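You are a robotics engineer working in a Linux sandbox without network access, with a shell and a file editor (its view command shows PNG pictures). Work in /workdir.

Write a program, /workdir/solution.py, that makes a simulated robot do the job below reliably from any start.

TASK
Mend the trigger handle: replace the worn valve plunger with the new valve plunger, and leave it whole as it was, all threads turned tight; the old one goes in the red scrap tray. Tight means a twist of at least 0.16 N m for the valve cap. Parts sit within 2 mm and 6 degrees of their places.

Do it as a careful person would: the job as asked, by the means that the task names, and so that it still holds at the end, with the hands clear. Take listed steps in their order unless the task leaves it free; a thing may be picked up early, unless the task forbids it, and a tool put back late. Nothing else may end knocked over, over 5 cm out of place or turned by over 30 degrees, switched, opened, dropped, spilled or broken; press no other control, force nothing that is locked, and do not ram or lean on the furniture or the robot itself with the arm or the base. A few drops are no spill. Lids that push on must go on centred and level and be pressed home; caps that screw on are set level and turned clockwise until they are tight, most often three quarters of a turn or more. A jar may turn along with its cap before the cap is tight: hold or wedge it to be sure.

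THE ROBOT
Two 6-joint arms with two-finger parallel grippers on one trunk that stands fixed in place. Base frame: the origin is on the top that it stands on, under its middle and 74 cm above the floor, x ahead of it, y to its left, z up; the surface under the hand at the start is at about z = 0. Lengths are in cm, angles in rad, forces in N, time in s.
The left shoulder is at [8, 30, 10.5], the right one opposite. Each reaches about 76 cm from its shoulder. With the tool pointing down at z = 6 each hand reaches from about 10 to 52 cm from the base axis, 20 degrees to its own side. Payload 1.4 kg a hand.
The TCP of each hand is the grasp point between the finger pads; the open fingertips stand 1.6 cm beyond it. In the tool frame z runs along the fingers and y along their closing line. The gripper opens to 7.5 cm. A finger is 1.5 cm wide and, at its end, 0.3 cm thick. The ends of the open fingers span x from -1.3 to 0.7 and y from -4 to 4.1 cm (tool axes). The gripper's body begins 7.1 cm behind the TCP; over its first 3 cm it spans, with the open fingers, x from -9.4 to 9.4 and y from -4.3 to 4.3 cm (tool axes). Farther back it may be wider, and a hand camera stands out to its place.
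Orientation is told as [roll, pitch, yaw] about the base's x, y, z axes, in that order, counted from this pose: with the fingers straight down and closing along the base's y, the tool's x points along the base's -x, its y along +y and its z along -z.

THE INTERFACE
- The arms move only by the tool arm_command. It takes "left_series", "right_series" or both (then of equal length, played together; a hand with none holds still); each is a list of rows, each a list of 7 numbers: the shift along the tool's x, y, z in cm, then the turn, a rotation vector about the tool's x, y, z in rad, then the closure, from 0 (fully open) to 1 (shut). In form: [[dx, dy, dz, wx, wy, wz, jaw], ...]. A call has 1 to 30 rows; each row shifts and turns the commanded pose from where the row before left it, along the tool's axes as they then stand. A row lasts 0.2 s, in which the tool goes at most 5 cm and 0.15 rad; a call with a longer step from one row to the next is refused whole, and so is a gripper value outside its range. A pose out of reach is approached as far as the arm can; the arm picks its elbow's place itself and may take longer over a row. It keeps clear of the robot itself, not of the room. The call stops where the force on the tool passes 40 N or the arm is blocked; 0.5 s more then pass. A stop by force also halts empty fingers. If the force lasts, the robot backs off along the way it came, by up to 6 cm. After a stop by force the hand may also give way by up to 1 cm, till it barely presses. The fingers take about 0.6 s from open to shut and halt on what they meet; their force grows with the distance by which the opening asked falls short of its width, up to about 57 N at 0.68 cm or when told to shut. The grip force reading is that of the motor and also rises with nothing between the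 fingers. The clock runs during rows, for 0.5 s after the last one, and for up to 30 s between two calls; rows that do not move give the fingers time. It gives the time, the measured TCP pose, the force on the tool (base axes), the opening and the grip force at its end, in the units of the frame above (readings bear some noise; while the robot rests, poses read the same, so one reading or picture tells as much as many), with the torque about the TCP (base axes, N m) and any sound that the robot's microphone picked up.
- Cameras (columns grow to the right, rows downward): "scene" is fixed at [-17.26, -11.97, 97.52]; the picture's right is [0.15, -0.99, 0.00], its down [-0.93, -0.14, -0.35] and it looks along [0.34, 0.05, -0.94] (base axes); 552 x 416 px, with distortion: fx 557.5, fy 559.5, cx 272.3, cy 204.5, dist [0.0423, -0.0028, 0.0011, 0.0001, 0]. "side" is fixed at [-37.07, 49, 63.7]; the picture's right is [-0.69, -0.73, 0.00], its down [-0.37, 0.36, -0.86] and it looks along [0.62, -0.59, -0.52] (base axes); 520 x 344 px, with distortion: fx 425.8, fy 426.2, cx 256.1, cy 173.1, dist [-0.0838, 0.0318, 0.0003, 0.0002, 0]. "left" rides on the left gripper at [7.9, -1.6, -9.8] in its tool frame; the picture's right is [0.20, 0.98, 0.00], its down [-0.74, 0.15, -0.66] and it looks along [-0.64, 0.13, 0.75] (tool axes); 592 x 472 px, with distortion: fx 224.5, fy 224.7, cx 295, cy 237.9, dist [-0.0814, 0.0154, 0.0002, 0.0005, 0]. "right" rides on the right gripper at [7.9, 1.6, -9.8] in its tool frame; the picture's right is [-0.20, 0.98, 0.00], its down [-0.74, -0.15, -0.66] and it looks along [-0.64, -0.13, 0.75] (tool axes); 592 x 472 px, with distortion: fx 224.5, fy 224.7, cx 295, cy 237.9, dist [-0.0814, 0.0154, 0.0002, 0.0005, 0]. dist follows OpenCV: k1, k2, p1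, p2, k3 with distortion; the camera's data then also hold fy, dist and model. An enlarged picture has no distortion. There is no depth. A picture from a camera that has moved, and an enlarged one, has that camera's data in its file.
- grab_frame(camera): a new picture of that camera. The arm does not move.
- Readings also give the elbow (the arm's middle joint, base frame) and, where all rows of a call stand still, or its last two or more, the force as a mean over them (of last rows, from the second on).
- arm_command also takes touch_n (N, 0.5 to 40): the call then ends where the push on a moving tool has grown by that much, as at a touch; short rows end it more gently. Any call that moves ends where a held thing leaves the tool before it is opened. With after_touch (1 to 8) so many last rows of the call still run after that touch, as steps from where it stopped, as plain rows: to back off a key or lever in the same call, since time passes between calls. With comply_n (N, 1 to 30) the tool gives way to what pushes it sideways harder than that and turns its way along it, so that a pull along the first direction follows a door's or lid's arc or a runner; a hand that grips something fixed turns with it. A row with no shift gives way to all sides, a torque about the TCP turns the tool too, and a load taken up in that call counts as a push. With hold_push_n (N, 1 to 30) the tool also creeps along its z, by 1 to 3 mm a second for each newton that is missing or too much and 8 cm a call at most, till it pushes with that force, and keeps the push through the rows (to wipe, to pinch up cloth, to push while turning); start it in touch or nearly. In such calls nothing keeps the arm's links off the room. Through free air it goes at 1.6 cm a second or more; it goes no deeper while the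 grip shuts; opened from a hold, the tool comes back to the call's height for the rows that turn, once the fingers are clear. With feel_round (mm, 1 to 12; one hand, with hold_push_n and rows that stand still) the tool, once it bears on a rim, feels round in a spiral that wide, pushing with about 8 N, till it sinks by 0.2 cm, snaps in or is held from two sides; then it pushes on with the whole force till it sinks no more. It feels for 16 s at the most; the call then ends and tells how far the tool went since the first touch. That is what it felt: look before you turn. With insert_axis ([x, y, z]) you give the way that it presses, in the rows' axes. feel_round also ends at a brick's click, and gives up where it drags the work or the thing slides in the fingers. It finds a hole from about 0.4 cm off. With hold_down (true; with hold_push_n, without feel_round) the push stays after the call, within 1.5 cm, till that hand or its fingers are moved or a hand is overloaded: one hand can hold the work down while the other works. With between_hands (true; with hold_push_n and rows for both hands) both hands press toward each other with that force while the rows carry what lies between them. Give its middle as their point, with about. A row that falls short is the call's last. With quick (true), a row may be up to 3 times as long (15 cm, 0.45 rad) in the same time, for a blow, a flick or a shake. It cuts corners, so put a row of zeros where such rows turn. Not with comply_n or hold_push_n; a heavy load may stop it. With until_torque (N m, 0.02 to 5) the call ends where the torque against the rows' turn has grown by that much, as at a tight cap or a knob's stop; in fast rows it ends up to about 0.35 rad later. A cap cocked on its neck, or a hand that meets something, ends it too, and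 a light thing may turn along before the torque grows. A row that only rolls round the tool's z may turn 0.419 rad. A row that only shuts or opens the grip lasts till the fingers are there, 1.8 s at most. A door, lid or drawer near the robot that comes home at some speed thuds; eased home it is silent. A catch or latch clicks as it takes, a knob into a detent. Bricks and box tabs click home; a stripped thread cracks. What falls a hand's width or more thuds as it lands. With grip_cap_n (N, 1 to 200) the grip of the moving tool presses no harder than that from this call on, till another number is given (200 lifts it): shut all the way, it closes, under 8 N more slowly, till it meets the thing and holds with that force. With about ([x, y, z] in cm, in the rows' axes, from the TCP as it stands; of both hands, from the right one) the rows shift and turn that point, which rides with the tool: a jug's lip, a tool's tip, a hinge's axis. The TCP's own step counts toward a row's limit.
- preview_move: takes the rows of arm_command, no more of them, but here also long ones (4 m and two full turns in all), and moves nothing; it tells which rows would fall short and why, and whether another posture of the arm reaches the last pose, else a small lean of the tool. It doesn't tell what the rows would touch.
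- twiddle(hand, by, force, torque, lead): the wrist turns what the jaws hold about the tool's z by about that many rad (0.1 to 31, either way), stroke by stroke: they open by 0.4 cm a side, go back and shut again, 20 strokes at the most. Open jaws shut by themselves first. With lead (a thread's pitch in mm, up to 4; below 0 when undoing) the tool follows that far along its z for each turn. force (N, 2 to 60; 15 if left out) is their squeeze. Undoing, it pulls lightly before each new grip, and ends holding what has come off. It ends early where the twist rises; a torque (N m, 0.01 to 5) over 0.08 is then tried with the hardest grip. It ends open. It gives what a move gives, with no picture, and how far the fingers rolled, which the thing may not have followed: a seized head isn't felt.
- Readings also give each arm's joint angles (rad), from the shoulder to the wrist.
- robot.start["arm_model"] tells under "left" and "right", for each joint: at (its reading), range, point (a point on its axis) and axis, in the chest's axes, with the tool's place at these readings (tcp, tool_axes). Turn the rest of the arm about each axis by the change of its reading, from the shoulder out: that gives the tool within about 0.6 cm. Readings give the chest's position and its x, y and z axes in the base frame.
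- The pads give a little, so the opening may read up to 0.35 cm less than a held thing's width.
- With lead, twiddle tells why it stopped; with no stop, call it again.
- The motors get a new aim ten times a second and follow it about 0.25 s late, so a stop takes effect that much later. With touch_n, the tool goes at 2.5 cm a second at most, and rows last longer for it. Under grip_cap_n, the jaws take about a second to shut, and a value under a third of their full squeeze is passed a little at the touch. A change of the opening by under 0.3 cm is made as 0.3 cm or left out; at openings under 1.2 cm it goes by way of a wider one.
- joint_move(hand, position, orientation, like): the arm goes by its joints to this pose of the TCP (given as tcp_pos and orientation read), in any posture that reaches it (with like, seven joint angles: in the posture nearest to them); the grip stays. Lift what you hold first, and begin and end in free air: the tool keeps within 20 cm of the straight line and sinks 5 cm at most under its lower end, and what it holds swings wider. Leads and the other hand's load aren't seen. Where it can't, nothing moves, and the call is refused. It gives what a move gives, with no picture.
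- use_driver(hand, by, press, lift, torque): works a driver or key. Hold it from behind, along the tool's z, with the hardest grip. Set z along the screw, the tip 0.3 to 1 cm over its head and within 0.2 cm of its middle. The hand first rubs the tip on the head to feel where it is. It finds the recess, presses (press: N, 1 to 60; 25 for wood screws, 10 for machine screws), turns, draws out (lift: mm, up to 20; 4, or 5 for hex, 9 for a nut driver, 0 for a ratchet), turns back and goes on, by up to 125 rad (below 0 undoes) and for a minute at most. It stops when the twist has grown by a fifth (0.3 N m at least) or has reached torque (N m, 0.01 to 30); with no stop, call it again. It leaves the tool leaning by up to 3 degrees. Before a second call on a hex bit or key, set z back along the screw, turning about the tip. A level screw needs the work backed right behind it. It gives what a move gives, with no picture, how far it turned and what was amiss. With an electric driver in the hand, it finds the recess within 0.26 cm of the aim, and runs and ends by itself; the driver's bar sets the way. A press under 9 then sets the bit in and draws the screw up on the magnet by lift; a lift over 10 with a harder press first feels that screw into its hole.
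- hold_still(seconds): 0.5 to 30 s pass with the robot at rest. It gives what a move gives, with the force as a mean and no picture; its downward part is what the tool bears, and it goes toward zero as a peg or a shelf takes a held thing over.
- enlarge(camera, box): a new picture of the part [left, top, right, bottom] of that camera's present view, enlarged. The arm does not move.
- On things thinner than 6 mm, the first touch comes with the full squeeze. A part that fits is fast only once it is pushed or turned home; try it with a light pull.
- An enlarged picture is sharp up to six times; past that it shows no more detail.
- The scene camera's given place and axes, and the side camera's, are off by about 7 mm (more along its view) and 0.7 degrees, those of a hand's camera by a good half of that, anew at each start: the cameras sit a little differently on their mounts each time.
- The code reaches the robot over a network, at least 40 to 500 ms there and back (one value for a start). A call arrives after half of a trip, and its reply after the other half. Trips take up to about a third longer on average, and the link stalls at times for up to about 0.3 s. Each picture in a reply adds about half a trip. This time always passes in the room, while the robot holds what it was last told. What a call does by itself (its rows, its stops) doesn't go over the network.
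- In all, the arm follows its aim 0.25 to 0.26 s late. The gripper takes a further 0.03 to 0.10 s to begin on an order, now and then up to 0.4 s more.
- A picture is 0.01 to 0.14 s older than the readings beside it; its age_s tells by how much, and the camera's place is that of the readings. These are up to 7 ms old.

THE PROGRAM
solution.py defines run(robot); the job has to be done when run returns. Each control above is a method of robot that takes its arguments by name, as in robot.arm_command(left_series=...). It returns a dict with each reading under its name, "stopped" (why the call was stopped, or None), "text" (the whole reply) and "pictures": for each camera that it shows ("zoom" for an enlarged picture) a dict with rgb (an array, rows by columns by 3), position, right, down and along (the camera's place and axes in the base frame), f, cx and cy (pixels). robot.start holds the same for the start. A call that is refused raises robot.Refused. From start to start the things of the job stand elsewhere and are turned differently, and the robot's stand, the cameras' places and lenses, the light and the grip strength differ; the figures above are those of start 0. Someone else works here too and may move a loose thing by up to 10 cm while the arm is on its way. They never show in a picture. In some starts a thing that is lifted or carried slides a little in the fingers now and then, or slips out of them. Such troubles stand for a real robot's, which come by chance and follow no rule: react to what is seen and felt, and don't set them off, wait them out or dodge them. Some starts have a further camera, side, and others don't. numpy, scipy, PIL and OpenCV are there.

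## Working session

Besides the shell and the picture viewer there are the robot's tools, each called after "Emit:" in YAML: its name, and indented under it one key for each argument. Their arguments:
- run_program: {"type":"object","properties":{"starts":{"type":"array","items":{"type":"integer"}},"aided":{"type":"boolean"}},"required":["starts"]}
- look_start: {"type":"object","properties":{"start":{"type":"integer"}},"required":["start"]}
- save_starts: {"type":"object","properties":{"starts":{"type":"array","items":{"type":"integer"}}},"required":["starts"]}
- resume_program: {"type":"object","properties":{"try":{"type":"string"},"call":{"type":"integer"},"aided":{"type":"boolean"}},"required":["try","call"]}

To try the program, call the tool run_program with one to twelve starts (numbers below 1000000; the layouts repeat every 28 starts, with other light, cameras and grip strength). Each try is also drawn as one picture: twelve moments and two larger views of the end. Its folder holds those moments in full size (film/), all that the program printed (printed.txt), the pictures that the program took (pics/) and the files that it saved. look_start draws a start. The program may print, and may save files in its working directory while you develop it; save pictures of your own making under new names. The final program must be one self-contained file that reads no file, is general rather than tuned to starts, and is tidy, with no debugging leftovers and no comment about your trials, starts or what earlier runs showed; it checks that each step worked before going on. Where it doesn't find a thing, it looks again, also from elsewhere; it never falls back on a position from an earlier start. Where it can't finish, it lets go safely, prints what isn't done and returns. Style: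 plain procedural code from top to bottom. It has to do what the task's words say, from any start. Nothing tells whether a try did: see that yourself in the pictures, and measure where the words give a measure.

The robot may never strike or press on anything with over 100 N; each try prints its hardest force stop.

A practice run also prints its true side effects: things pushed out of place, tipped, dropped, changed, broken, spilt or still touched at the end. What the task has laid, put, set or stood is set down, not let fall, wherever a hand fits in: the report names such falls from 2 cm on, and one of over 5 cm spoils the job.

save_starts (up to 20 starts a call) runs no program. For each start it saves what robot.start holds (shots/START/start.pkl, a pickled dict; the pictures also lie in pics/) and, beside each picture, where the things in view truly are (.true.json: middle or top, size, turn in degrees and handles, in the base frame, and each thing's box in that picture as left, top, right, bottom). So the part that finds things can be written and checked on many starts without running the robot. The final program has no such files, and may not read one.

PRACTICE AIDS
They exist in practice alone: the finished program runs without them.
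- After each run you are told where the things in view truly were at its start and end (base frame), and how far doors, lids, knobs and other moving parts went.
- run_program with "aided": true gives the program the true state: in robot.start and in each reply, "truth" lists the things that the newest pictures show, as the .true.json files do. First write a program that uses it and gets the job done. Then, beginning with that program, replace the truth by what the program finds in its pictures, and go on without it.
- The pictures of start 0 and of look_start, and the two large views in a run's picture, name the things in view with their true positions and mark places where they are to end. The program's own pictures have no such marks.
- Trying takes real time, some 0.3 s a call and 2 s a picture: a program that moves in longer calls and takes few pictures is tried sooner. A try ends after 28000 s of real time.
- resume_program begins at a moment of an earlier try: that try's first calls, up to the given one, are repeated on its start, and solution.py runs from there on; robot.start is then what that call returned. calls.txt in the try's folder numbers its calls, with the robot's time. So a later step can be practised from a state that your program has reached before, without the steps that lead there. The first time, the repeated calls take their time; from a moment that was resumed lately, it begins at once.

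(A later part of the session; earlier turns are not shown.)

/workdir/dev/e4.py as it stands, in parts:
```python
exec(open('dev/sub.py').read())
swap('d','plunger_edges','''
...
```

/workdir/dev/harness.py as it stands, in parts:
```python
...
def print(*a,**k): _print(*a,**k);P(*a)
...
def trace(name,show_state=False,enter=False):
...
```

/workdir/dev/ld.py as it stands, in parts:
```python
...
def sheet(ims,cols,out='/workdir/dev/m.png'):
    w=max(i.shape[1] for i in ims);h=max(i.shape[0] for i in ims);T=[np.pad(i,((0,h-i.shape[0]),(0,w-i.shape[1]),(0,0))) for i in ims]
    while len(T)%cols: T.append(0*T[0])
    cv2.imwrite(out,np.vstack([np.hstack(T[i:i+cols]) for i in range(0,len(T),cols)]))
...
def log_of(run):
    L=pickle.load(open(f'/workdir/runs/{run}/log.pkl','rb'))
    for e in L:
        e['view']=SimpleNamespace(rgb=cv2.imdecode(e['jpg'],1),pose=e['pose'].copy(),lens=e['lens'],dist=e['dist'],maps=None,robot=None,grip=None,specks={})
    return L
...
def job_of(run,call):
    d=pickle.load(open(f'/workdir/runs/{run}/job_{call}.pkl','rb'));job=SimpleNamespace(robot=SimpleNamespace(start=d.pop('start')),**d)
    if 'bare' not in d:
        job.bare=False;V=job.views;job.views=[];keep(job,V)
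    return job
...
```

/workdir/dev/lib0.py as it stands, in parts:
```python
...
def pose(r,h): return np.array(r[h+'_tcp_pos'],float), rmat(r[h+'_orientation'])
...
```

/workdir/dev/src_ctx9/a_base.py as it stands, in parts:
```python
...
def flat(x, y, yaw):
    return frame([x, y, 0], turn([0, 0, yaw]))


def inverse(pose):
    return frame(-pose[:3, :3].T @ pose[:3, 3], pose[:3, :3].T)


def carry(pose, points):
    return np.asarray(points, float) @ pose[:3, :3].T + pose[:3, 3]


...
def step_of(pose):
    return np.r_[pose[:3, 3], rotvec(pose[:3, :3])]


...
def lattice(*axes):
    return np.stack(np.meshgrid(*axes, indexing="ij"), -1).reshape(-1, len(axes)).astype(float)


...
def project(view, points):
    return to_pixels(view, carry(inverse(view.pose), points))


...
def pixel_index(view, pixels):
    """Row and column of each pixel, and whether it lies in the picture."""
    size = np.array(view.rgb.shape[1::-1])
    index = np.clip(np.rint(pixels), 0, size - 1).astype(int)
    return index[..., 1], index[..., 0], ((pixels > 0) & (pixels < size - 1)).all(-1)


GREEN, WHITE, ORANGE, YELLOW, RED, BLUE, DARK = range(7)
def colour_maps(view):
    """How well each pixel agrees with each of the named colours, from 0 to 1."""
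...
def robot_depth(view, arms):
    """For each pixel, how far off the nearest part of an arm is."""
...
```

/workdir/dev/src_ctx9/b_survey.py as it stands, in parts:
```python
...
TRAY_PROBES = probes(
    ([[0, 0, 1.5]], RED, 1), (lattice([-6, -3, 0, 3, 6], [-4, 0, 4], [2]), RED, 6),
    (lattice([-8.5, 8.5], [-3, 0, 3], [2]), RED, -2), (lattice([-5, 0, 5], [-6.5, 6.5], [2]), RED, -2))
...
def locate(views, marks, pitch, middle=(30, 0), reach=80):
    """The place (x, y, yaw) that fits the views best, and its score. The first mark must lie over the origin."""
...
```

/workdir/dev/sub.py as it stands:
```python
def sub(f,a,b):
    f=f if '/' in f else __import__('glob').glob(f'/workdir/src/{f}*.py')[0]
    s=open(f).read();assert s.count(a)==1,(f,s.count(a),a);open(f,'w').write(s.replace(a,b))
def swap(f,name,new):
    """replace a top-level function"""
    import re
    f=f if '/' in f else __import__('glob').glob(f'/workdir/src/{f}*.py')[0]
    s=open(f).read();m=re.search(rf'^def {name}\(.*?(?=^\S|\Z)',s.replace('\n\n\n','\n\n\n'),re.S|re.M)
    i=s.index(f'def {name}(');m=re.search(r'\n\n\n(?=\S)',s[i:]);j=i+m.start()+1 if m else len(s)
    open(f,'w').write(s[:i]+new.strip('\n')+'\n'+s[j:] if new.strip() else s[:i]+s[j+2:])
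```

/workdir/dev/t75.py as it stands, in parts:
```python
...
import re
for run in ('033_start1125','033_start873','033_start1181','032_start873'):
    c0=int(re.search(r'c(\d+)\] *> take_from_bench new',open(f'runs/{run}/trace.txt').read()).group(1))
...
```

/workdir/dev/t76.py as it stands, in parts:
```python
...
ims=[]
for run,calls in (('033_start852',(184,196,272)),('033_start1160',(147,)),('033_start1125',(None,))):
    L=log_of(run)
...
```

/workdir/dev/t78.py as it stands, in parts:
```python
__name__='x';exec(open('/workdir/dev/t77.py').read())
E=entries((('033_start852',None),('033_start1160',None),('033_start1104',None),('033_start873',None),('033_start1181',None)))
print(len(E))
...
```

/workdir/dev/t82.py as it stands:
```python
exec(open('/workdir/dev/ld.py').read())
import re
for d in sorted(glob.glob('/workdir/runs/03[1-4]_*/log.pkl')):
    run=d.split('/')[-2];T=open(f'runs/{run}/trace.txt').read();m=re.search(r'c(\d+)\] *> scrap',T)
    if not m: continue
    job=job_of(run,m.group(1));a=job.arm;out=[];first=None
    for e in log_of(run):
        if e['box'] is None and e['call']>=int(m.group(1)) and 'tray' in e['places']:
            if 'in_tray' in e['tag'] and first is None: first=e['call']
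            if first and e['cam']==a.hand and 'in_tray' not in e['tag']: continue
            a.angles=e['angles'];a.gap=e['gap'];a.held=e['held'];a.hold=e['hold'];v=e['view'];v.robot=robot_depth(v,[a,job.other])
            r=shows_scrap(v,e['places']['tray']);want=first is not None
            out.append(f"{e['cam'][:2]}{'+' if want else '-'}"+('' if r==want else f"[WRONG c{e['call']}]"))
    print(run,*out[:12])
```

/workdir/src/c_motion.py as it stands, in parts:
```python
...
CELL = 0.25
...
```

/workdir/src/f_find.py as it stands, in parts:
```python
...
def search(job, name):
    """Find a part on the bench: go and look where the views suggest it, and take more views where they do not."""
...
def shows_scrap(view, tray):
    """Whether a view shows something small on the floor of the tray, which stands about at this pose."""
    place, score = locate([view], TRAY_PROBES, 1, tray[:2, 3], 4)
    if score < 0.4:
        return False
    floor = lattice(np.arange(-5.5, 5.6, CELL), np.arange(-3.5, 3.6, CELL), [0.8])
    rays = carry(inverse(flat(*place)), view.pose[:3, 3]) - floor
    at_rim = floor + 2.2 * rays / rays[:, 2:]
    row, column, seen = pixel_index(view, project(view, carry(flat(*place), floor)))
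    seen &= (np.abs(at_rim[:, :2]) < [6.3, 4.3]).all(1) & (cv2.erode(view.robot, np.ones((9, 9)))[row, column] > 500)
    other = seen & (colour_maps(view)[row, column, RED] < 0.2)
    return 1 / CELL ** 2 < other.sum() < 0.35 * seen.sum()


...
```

```bash
cd /workdir && cat > dev/t83.py <<'E'
exec(open('/workdir/dev/ld.py').read())
import re
ims=[]
for run,calls in (('031_start446',[134]),('031_start643',[125]),('031_start657',[123]),('032_start124',[240]),('032_start359',[128]),('032_start873',[159]),('032_start910',[161,162]),('033_start1104',[225]),('033_start1125',[125]),('034_start1209',[127]),('034_start1244',[232,233]),('033_start852',[223])):
    T=open(f'runs/{run}/trace.txt').read();m=re.search(r'c(\d+)\] *> scrap',T);job=job_of(run,m.group(1));a=job.arm
    for e in log_of(run):
        if e['call'] in calls:
            a.angles=e['angles'];a.gap=e['gap'];a.held=e['held'];a.hold=e['hold'];view=e['view'];view.robot=robot_depth(view,[a,job.other]);tray=e['places']['tray']
            place,score=locate([view],TRAY_PROBES,1,tray[:2,3],4)
            floor=lattice(np.arange(-5.5,5.6,CELL),np.arange(-3.5,3.6,CELL),[0.8]);u0=project(view,tray[:3,3]);S=2 if e['cam']==a.hand else 4
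            im=cv2.resize(view.rgb[:,:,::-1],None,fx=S,fy=S,interpolation=cv2.INTER_CUBIC)
            if place is not None:
                rays=carry(inverse(flat(*place)),view.pose[:3,3])-floor;at_rim=floor+2.2*rays/rays[:,2:];px=project(view,carry(flat(*place),floor))
                row,column,seen=pixel_index(view,px);seen&=(np.abs(at_rim[:,:2])<[6.3,4.3]).all(1)&(cv2.erode(view.robot,np.ones((9,9)))[row,column]>500)
                other=seen&(colour_maps(view)[row,column,RED]<.2)
                for p,o in zip(px[seen],other[seen]): cv2.circle(im,tuple(((p+.5)*S).astype(int).tolist()),0,(0,255,0) if o else (255,255,0),-1)
            x,y=(u0*S).astype(int);im=im[max(y-190,0):y+190,max(x-190,0):x+190].copy();cv2.putText(im,f"{run[4:]} c{e['call']} {score:.2f} {shows_scrap(view,tray)}",(4,16),0,.5,(255,255,255),1);ims.append(im)
sheet(ims,5)
E
python dev/t83.py
```

```text
(no output)
```

View /workdir/dev/m.png

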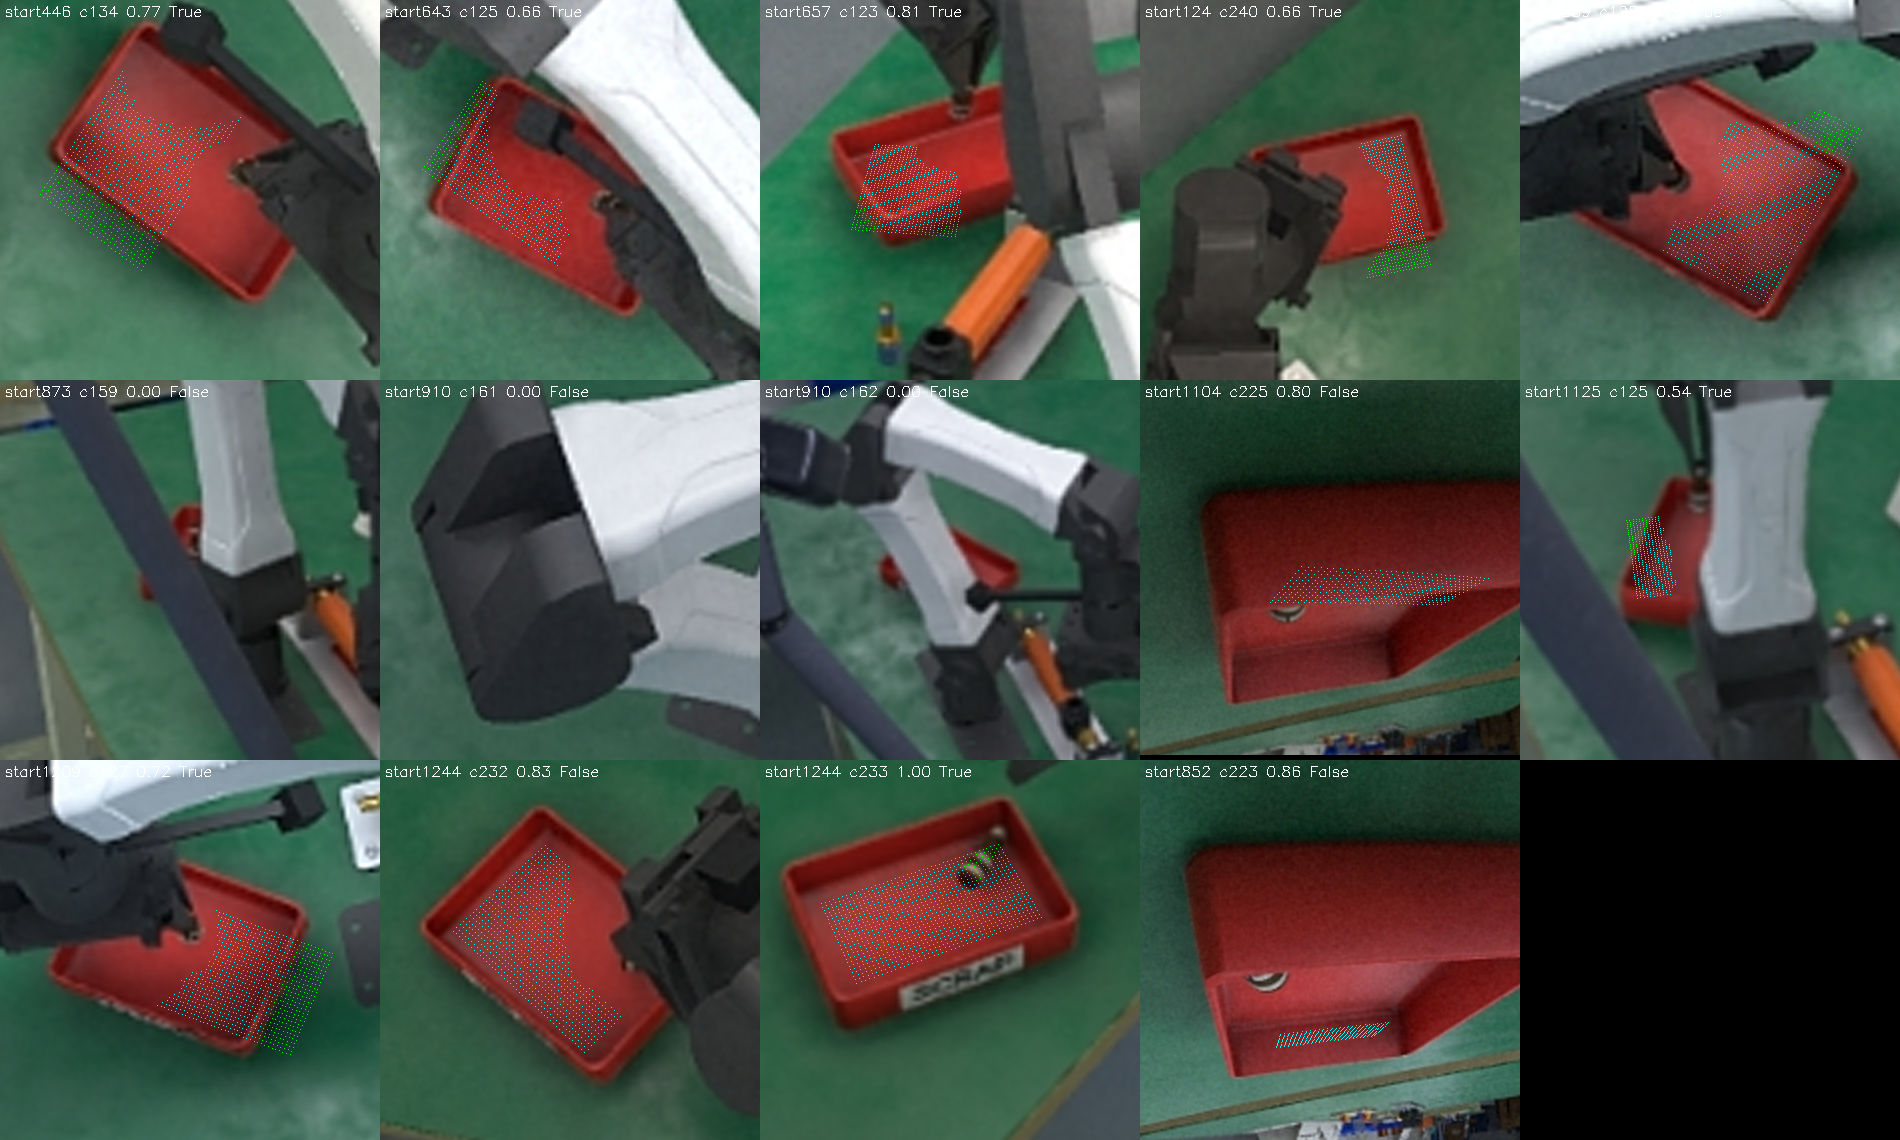

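```bash
cd /workdir && python - <<'E'
exec(open('dev/sub.py').read())
sub('f',"    if score < 0.4:\n        return False\n    floor","    if score < 0.7:\n        return False\n    floor")
sub('f',"    other = seen & (colour_maps(view)[row, column, RED] < 0.2)\n    return 1 / CELL ** 2 < other","    other = seen & (colour_maps(view)[row, column][:, [RED, GREEN]] < 0.2).all(1)\n    return 0.6 / CELL ** 2 < other")
E
sed -i 's/out\[:12\]/out[:24]/' dev/t82.py; python dev/t82.py | grep WRONG
```

```text
031_start446 le- sc-[WRONG c134] si- le+
031_start657 ri- sc- si-[WRONG c123] ri+
032_start359 le- sc-[WRONG c128] si- le+
032_start873 le- sc- si- le+ sc+ si+[WRONG c159] sc+ sc+ sc+ sc+ si+[WRONG c236] sc+
032_start910 le- sc- si- le+ sc+[WRONG c161] si+[WRONG c162]
033_start1104 ri- sc- si- ri+[WRONG c225]
033_start1160 ri- sc- si- ri+[WRONG c189]
033_start852 ri- sc- si- ri+[WRONG c223]
034_start1209 le- sc-[WRONG c127] si- le+
034_start1244 ri- sc- si- ri- sc- si- ri- sc- si- ri- sc- si- ri+[WRONG c230] sc+[WRONG c232] si+ sc+[WRONG c254] si+[WRONG c255] ri+[WRONG c267] sc+ si+ sc+ sc+ sc+ sc+
```

```bash
cd /workdir && sed -i "s/out.append(f\"{e\['cam'\]\[:2\]}{'+' if want else '-'}\"/out.append(f\"{e['cam'][:2]}{'+' if want else '-'}{locate([v],TRAY_PROBES,1,e['places']['tray'][:2,3],4)[1]*100:.0f}\"/" dev/t82.py && python dev/t82.py | cut -c1-150
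```

```text
031_start124 ri-94 sc-0 si-94 ri+86 sc+100 si+100 sc+100 si+100
031_start212 ri-100 sc-49 si-77 ri+100
031_start241 le-94 sc-0 si-94 le+94
031_start446 le-94 sc-77[WRONG c134] si-68 le+100
031_start584 ri-89 sc-43 si-100 ri+94
031_start613 le-94 sc-79 si-54 le+94
031_start643 le-94 sc-66 si-0 le+94
031_start657 ri-100 sc-49 si-81[WRONG c123] ri+100
031_start690 le-94 sc-0 si-83 le+100
031_start91 ri-94 sc-0 si-89 ri+100
032_start1006 le-89 sc-66 si-71 le+94
032_start1045 ri-94 sc-77 si-95 ri+100
032_start124 ri-86 sc-66 si-100 ri+86
032_start359 le-94 sc-83[WRONG c128] si-43 le+100
032_start703 le-89 sc-77 si-88 le+94
032_start873 le-89 sc-83 si-0 le+100 sc+100 si+0[WRONG c159] sc+100 sc+100 sc+100 sc+100 si+0[WRONG c236] sc+100
032_start910 le-94 sc-31 si-26 le+94 sc+0[WRONG c161] si+0[WRONG c162]
032_start926 le-89 sc-60 si-50 le+94
032_start968 ri-97 sc-0 si-100 ri+91
033_start1104 ri-86 sc-89 si-100 ri+80[WRONG c225]
033_start1125 le-89 sc-0 si-54 le+100
033_start1160 ri-86 sc-94 si-94 ri+85[WRONG c189]
033_start1181 le-89 sc-60 si-37 le+100
033_start852 ri-86 sc-83 si-100 ri+86[WRONG c223]
033_start873 le-94 sc-89 si-0 le+100
034_start1209 le-89 sc-72[WRONG c127] si-37 le+100
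034_start1244 ri-90 sc-94 si-100 ri-86 sc-89 si-94 ri-86 sc-94 si-94 ri-86 sc-89 si-94 ri+86[WRONG c230] sc+83[WRONG c232] si+100 sc+83[WRONG c254] si
034_start1262 le-94 sc-71 si-94 le+96
034_start1330 le-94 sc-0 si-31 le-89 sc-0 si-0 le+100
034_start1361 le-89 sc-77 si-100 le+89
034_start1392 le-94 sc-0 si-48 le-94 sc-43 si-0 le+100
034_start1421 ri-89 sc-59 si-100 ri+100
034_start1450 le-94 sc-77 si-64 le+94
034_start1487 le-94 sc-0 si-54 le+94
```

```bash
cd /workdir && sed -i 's/    if score < 0.7:\n        return False/X/' src/f_find.py && python - <<'E'
exec(open('dev/sub.py').read())
sub('f',"    if score < 0.7:\n        return False\n    floor","    if score < 0.85:\n        return False\n    floor")
E
cat > dev/t84.py <<'E'
exec(open('/workdir/dev/ld.py').read())
import re
for d in sorted(glob.glob('/workdir/runs/03[1-4]_*/log.pkl')):
    run=d.split('/')[-2];s=int(run.split('start')[1])%28;t=TR(s).get('red scrap tray');last=None;out=[]
    for e in pickle.load(open(d,'rb')):
        if e['call']>20 and 'tray' in e['places']:
            p=step_of(e['places']['tray'])[[0,1,5]]
            if last is None or abs(p-last).max()>.01: out.append(f"({p[0]-t['centre'][0]:.1f},{p[1]-t['centre'][1]:.1f},{(np.degrees(p[2])-t['turn']+90)%180-90:.0f})" if 'turn' in t else str(t));last=p
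    print(run,s,*out)
E
python dev/t84.py 2>&1 | cut -c1-200 | head -40
```

```text
031_start124 12 {'name': 'red scrap tray', 'centre': [67.5, -37.4, 1.5], 'size': [14.0, 10.0, 3.0], 'yaw': 108.0, 'tilt': 0, 'foot_top_z': [0.0, 3.0]} {'name': 'red scrap tray', 'centre': [67.5, -37.4
031_start212 16 {'name': 'red scrap tray', 'centre': [60.5, -32.8, 1.5], 'size': [14.0, 10.0, 3.0], 'yaw': 129.0, 'tilt': 0, 'foot_top_z': [0.0, 3.0]} {'name': 'red scrap tray', 'centre': [60.5, -32.8
031_start241 17 {'name': 'red scrap tray', 'centre': [17.4, 53.0, 1.5], 'size': [14.0, 10.0, 3.0], 'yaw': -112.0, 'tilt': 0, 'foot_top_z': [0.0, 3.0], 'box': [509, -6, 599, 180]} {'name': 'red scrap t
031_start446 26 {'name': 'red scrap tray', 'centre': [21.9, 51.1, 1.5], 'size': [14.0, 10.0, 3.0], 'yaw': -111.0, 'tilt': 0, 'foot_top_z': [0.0, 3.0], 'box': [374, -7, 592, 209]} {'name': 'red scrap t
031_start584 24 {'name': 'red scrap tray', 'centre': [12.6, 12.6, 1.5], 'size': [14.0, 10.0, 3.0], 'yaw': -124.0, 'tilt': 0, 'foot_top_z': [0.0, 3.0]} {'name': 'red scrap tray', 'centre': [12.6, 12.6,
031_start613 25 {'name': 'red scrap tray', 'centre': [12.7, 49.5, 1.5], 'size': [14.0, 10.0, 3.0], 'yaw': -115.0, 'tilt': 0, 'foot_top_z': [0.0, 3.0], 'box': [545, -6, 599, 92]} {'name': 'red scrap tr
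031_start643 27 {'name': 'red scrap tray', 'centre': [10.7, 51.4, 1.5], 'size': [14.0, 10.0, 3.0], 'yaw': -83.0, 'tilt': 0, 'foot_top_z': [0.0, 3.0], 'box': [546, -6, 599, 38]} {'name': 'red scrap tra
031_start657 13 {'name': 'red scrap tray', 'centre': [60.5, -31.2, 1.5], 'size': [14.0, 10.0, 3.0], 'yaw': 98.0, 'tilt': 0, 'foot_top_z': [0.0, 3.0]} {'name': 'red scrap tray', 'centre': [60.5, -31.2,
031_start690 18 {'name': 'red scrap tray', 'centre': [38.4, 4.0, 1.5], 'size': [14.0, 10.0, 3.0], 'yaw': 59.0, 'tilt': 0, 'foot_top_z': [0.0, 3.0], 'box': [-6, 7, 119, 186]} {'name': 'red scrap tray',
031_start91 7 {'name': 'red scrap tray', 'centre': [58.3, -47.6, 1.5], 'size': [14.0, 10.0, 3.0], 'yaw': 108.0, 'tilt': 0, 'foot_top_z': [0.0, 3.0]} {'name': 'red scrap tray', 'centre': [58.3, -47.6, 
032_start1006 26 {'name': 'red scrap tray', 'centre': [21.9, 51.1, 1.5], 'size': [14.0, 10.0, 3.0], 'yaw': -111.0, 'tilt': 0, 'foot_top_z': [0.0, 3.0], 'box': [374, -7, 592, 209]} {'name': 'red scrap 
032_start1045 9 {'name': 'red scrap tray', 'centre': [22.6, 8.2, 1.5], 'size': [14.0, 10.0, 3.0], 'yaw': -120.0, 'tilt': 0, 'foot_top_z': [0.0, 3.0]} {'name': 'red scrap tray', 'centre': [22.6, 8.2, 1
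032_start124 12 {'name': 'red scrap tray', 'centre': [67.5, -37.4, 1.5], 'size': [14.0, 10.0, 3.0], 'yaw': 108.0, 'tilt': 0, 'foot_top_z': [0.0, 3.0]} {'name': 'red scrap tray', 'centre': [67.5, -37.4
032_start359 23 {'name': 'red scrap tray', 'centre': [7.1, 52.2, 1.5], 'size': [14.0, 10.0, 3.0], 'yaw': -128.0, 'tilt': 0, 'foot_top_z': [0.0, 3.0]} {'name': 'red scrap tray', 'centre': [7.1, 52.2, 1
032_start703 3 {'name': 'red scrap tray', 'centre': [13.1, 49.6, 1.5], 'size': [14.0, 10.0, 3.0], 'yaw': -93.0, 'tilt': 0, 'foot_top_z': [0.0, 3.0], 'box': [405, -6, 599, 78]} {'name': 'red scrap tray
032_start852 12 {'name': 'red scrap tray', 'centre': [67.5, -37.4, 1.5], 'size': [14.0, 10.0, 3.0], 'yaw': 108.0, 'tilt': 0, 'foot_top_z': [0.0, 3.0]}
032_start873 5 {'name': 'red scrap tray', 'centre': [9.2, 50.2, 1.5], 'size': [14.0, 10.0, 3.0], 'yaw': -125.0, 'tilt': 0, 'foot_top_z': [0.0, 3.0]} {'name': 'red scrap tray', 'centre': [9.2, 50.2, 1.
032_start910 14 {'name': 'red scrap tray', 'centre': [10.6, 48.9, 1.5], 'size': [14.0, 10.0, 3.0], 'yaw': -61.0, 'tilt': 0, 'foot_top_z': [0.0, 3.0], 'box': [544, -6, 599, 51]} {'name': 'red scrap tra
032_start926 2 {'name': 'red scrap tray', 'centre': [16.5, 47.9, 1.5], 'size': [14.0, 10.0, 3.0], 'yaw': -104.0, 'tilt': 0, 'foot_top_z': [0.0, 3.0], 'box': [224, -7, 489, 174]} {'name': 'red scrap tr
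032_start968 16 {'name': 'red scrap tray', 'centre': [60.5, -32.8, 1.5], 'size': [14.0, 10.0, 3.0], 'yaw': 129.0, 'tilt': 0, 'foot_top_z': [0.0, 3.0]} {'name': 'red scrap tray', 'centre': [60.5, -32.8
033_start1104 12 {'name': 'red scrap tray', 'centre': [67.5, -37.4, 1.5], 'size': [14.0, 10.0, 3.0], 'yaw': 108.0, 'tilt': 0, 'foot_top_z': [0.0, 3.0]} {'name': 'red scrap tray', 'centre': [67.5, -37.
033_start1125 5 {'name': 'red scrap tray', 'centre': [9.2, 50.2, 1.5], 'size': [14.0, 10.0, 3.0], 'yaw': -125.0, 'tilt': 0, 'foot_top_z': [0.0, 3.0]} {'name': 'red scrap tray', 'centre': [9.2, 50.2, 1
033_start1160 12 {'name': 'red scrap tray', 'centre': [67.5, -37.4, 1.5], 'size': [14.0, 10.0, 3.0], 'yaw': 108.0, 'tilt': 0, 'foot_top_z': [0.0, 3.0]} {'name': 'red scrap tray', 'centre': [67.5, -37.
033_start1181 5 {'name': 'red scrap tray', 'centre': [9.2, 50.2, 1.5], 'size': [14.0, 10.0, 3.0], 'yaw': -125.0, 'tilt': 0, 'foot_top_z': [0.0, 3.0]} {'name': 'red scrap tray', 'centre': [9.2, 50.2, 1
033_start852 12 {'name': 'red scrap tray', 'centre': [67.5, -37.4, 1.5], 'size': [14.0, 10.0, 3.0], 'yaw': 108.0, 'tilt': 0, 'foot_top_z': [0.0, 3.0]} {'name': 'red scrap tray', 'centre': [67.5, -37.4
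033_start873 5 {'name': 'red scrap tray', 'centre': [9.2, 50.2, 1.5], 'size': [14.0, 10.0, 3.0], 'yaw': -125.0, 'tilt': 0, 'foot_top_z': [0.0, 3.0]} {'name': 'red scrap tray', 'centre': [9.2, 50.2, 1.
034_start1209 5 {'name': 'red scrap tray', 'centre': [9.2, 50.2, 1.5], 'size': [14.0, 10.0, 3.0], 'yaw': -125.0, 'tilt': 0, 'foot_top_z': [0.0, 3.0]} {'name': 'red scrap tray', 'centre': [9.2, 50.2, 1
034_start1244 12 {'name': 'red scrap tray', 'centre': [67.5, -37.4, 1.5], 'size': [14.0, 10.0, 3.0], 'yaw': 108.0, 'tilt': 0, 'foot_top_z': [0.0, 3.0]} {'name': 'red scrap tray', 'centre': [67.5, -37.
034_start1262 2 {'name': 'red scrap tray', 'centre': [16.5, 47.9, 1.5], 'size': [14.0, 10.0, 3.0], 'yaw': -104.0, 'tilt': 0, 'foot_top_z': [0.0, 3.0], 'box': [224, -7, 489, 174]} {'name': 'red scrap t
034_start1295 7
034_start1330 14 {'name': 'red scrap tray', 'centre': [10.6, 48.9, 1.5], 'size': [14.0, 10.0, 3.0], 'yaw': -61.0, 'tilt': 0, 'foot_top_z': [0.0, 3.0], 'box': [544, -6, 599, 51]} {'name': 'red scrap tr
034_start1361 17 {'name': 'red scrap tray', 'centre': [17.4, 53.0, 1.5], 'size': [14.0, 10.0, 3.0], 'yaw': -112.0, 'tilt': 0, 'foot_top_z': [0.0, 3.0], 'box': [509, -6, 599, 180]} {'name': 'red scrap 
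034_start1392 20 {'name': 'red scrap tray', 'centre': [16.7, 48.6, 1.5], 'size': [14.0, 10.0, 3.0], 'yaw': -62.0, 'tilt': 0, 'foot_top_z': [0.0, 3.0], 'box': [461, -6, 599, 141]} {'name': 'red scrap t
034_start1421 21 {'name': 'red scrap tray', 'centre': [14.6, 6.8, 1.5], 'size': [14.0, 10.0, 3.0], 'yaw': -92.0, 'tilt': 0, 'foot_top_z': [0.0, 3.0]} {'name': 'red scrap tray', 'centre': [14.6, 6.8, 1
034_start1450 22 {'name': 'red scrap tray', 'centre': [10.9, 48.0, 1.5], 'size': [14.0, 10.0, 3.0], 'yaw': -99.0, 'tilt': 0, 'foot_top_z': [0.0, 3.0]} {'name': 'red scrap tray', 'centre': [10.9, 48.0,
034_start1487 3 {'name': 'red scrap tray', 'centre': [13.1, 49.6, 1.5], 'size': [14.0, 10.0, 3.0], 'yaw': -93.0, 'tilt': 0, 'foot_top_z': [0.0, 3.0], 'box': [405, -6, 599, 78]} {'name': 'red scrap tra
```

```bash
cd /workdir && sed -i "s/t\['turn'\]/t['yaw']/; s/ if 'turn' in t else str(t)//" dev/t84.py && python dev/t84.py 2>&1 | cut -c5-130
```

```text
start124 12 (-0.0,-0.1,0) (0.5,-0.6,-2)
start212 16 (-0.2,-0.2,4) (-0.1,-0.0,1)
start241 17 (-0.3,0.7,-3) (-0.4,0.2,1)
start446 26 (0.8,1.2,-87) (-0.3,-0.3,-1)
start584 24 (0.6,-0.2,-1) (0.6,-0.2,-1)
start613 25 (0.3,1.0,8) (-0.5,0.3,2)
start643 27 (-0.6,0.8,-1) (0.9,-0.6,1)
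start657 13 (0.7,-0.4,1) (-0.1,1.2,0)
start690 18 (0.8,0.5,-2) (0.5,0.7,2)
start91 7 (0.2,0.4,4) (0.5,0.0,-3)
start1006 26 (-0.5,-0.5,-0) (-0.3,-0.7,-2)
start1045 9 (-0.1,-0.4,1) (0.6,-0.5,-2)
start124 12 (-0.0,-0.1,0) (0.1,0.6,-3)
start359 23 (-0.2,0.3,2) (0.1,-0.2,-6)
start703 3 (0.0,-0.1,1) (-0.3,-0.0,-0)
start852 12 (-0.1,-0.4,0)
start873 5 (-0.7,1.0,-4) (-0.8,0.2,1)
start910 14 (-1.9,1.7,-52) (-0.2,0.7,-7)
start926 2 (0.7,0.5,-2) (0.6,0.2,0)
start968 16 (-0.2,-0.5,-1) (0.7,1.2,3)
start1104 12 (-0.2,-0.5,-0) (-0.3,0.6,-5)
start1125 5 (-0.1,0.0,-2) (-0.8,0.4,-0)
start1160 12 (-1.2,0.1,-7) (0.1,0.6,7)
start1181 5 (-0.2,-0.6,3) (-0.4,-0.6,1)
start852 12 (-0.1,-0.4,0) (0.1,-0.2,-1)
start873 5 (-0.6,1.0,-4) (-0.8,0.2,4)
start1209 5 (-0.6,-1.3,-9) (-0.3,-0.2,4)
start1244 12 (-1.1,-0.9,-2) (-0.5,0.6,0) (-0.1,-0.6,-2) (0.5,0.6,-2) (0.1,0.2,-7) (0.5,0.2,-8)
start1262 2 (0.5,0.8,-5) (0.3,0.5,-2)
start1295 7
start1330 14 (-1.9,5.0,-86) (0.1,0.2,55) (-0.4,0.2,45)
start1361 17 (0.2,-0.4,-4) (-0.2,0.0,3)
start1392 20 (-0.7,5.2,-88) (0.9,-0.6,2) (0.5,0.6,3)
start1421 21 (-0.4,0.7,2) (-0.6,0.8,1)
start1450 22 (1.0,0.9,-3) (-0.1,0.4,-5)
start1487 3 (0.4,0.5,-0) (-0.7,0.2,4)
```

```bash
cd /workdir && ls && ls dev | head -120 && wc -l src/* && cat dev/build.sh && cat dev/sub.py
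```

```text
dev
pics
runs
shots
solution.py
src
start0
I_cap.pkl
I_spring.pkl
R0.pkl
R1.pkl
ba.py
ba2.py
build.sh
e1.py
e2.py
e3.py
e4.py
ev.py
fing.pkl
fing2.pkl
fits.pkl
fx.py
g21.pkl
g22.pkl
g23.pkl
harness.py
lay.py
ld.py
lib0.py
m.png
m1.png
mont.py
mv.py
none.py
ov.py
r.py
sheet.py
sheet_scene_0.png
sheet_scene_18.png
sheet_scene_9.png
show.py
spring_items.pkl
src_ctx3
src_ctx6
src_ctx7
src_ctx8
src_ctx9
sub.py
sum.py
t1.py
t10.py
t11.py
t12.py
t13.py
t14.py
t15.py
t16.py
t17.py
t18.py
t19.py
t2.py
t20.py
t21.py
t22.py
t23.py
t24.py
t25.py
t26.py
t27.py
t28.py
t29.py
t3.py
t30.py
t31.py
t32.py
t4.py
t40.py
t41.py
t42.py
t43.py
t44.py
t45.py
t46.py
t47.py
t48.py
t5.py
t50.py
t51.py
t52.py
t53.py
t54.py
t55.py
t56.py
t57.py
t58.py
t59.py
t6.py
t60.py
t61.py
t62.py
t63.py
t64.py
t65.py
t66.py
t67.py
t68.py
t69.py
t7.py
t70.py
t71.py
t72.py
t73.py
t74.py
t75.py
t76.py
t77.py
t78.py
t79.py
t8.py
t80.py
t81.py
t82.py
t83.py
t84.py
t9.py
tools.pkl
  285 src/a_base.py
   67 src/b_survey.py
  339 src/c_motion.py
  296 src/d_edges.py
  141 src/e_calib.py
  287 src/f_find.py
  312 src/g_parts.py
  114 src/h_cap.py
  102 src/i_run.py
 1943 total
#!/bin/bash
cd /workdir
if [ -z "$1" ]; then cat src/*.py > solution.py; else cat src/*.py dev/harness.py "$@" > solution.py; fi
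python -c "compile(open('solution.py').read(),'s','exec')"
def sub(f,a,b):
    f=f if '/' in f else __import__('glob').glob(f'/workdir/src/{f}*.py')[0]
    s=open(f).read();assert s.count(a)==1,(f,s.count(a),a);open(f,'w').write(s.replace(a,b))
def swap(f,name,new):
    """replace a top-level function"""
    import re
    f=f if '/' in f else __import__('glob').glob(f'/workdir/src/{f}*.py')[0]
    s=open(f).read();m=re.search(rf'^def {name}\(.*?(?=^\S|\Z)',s.replace('\n\n\n','\n\n\n'),re.S|re.M)
    i=s.index(f'def {name}(');m=re.search(r'\n\n\n(?=\S)',s[i:]);j=i+m.start()+1 if m else len(s)
    open(f,'w').write(s[:i]+new.strip('\n')+'\n'+s[j:] if new.strip() else s[:i]+s[j+2:])
```

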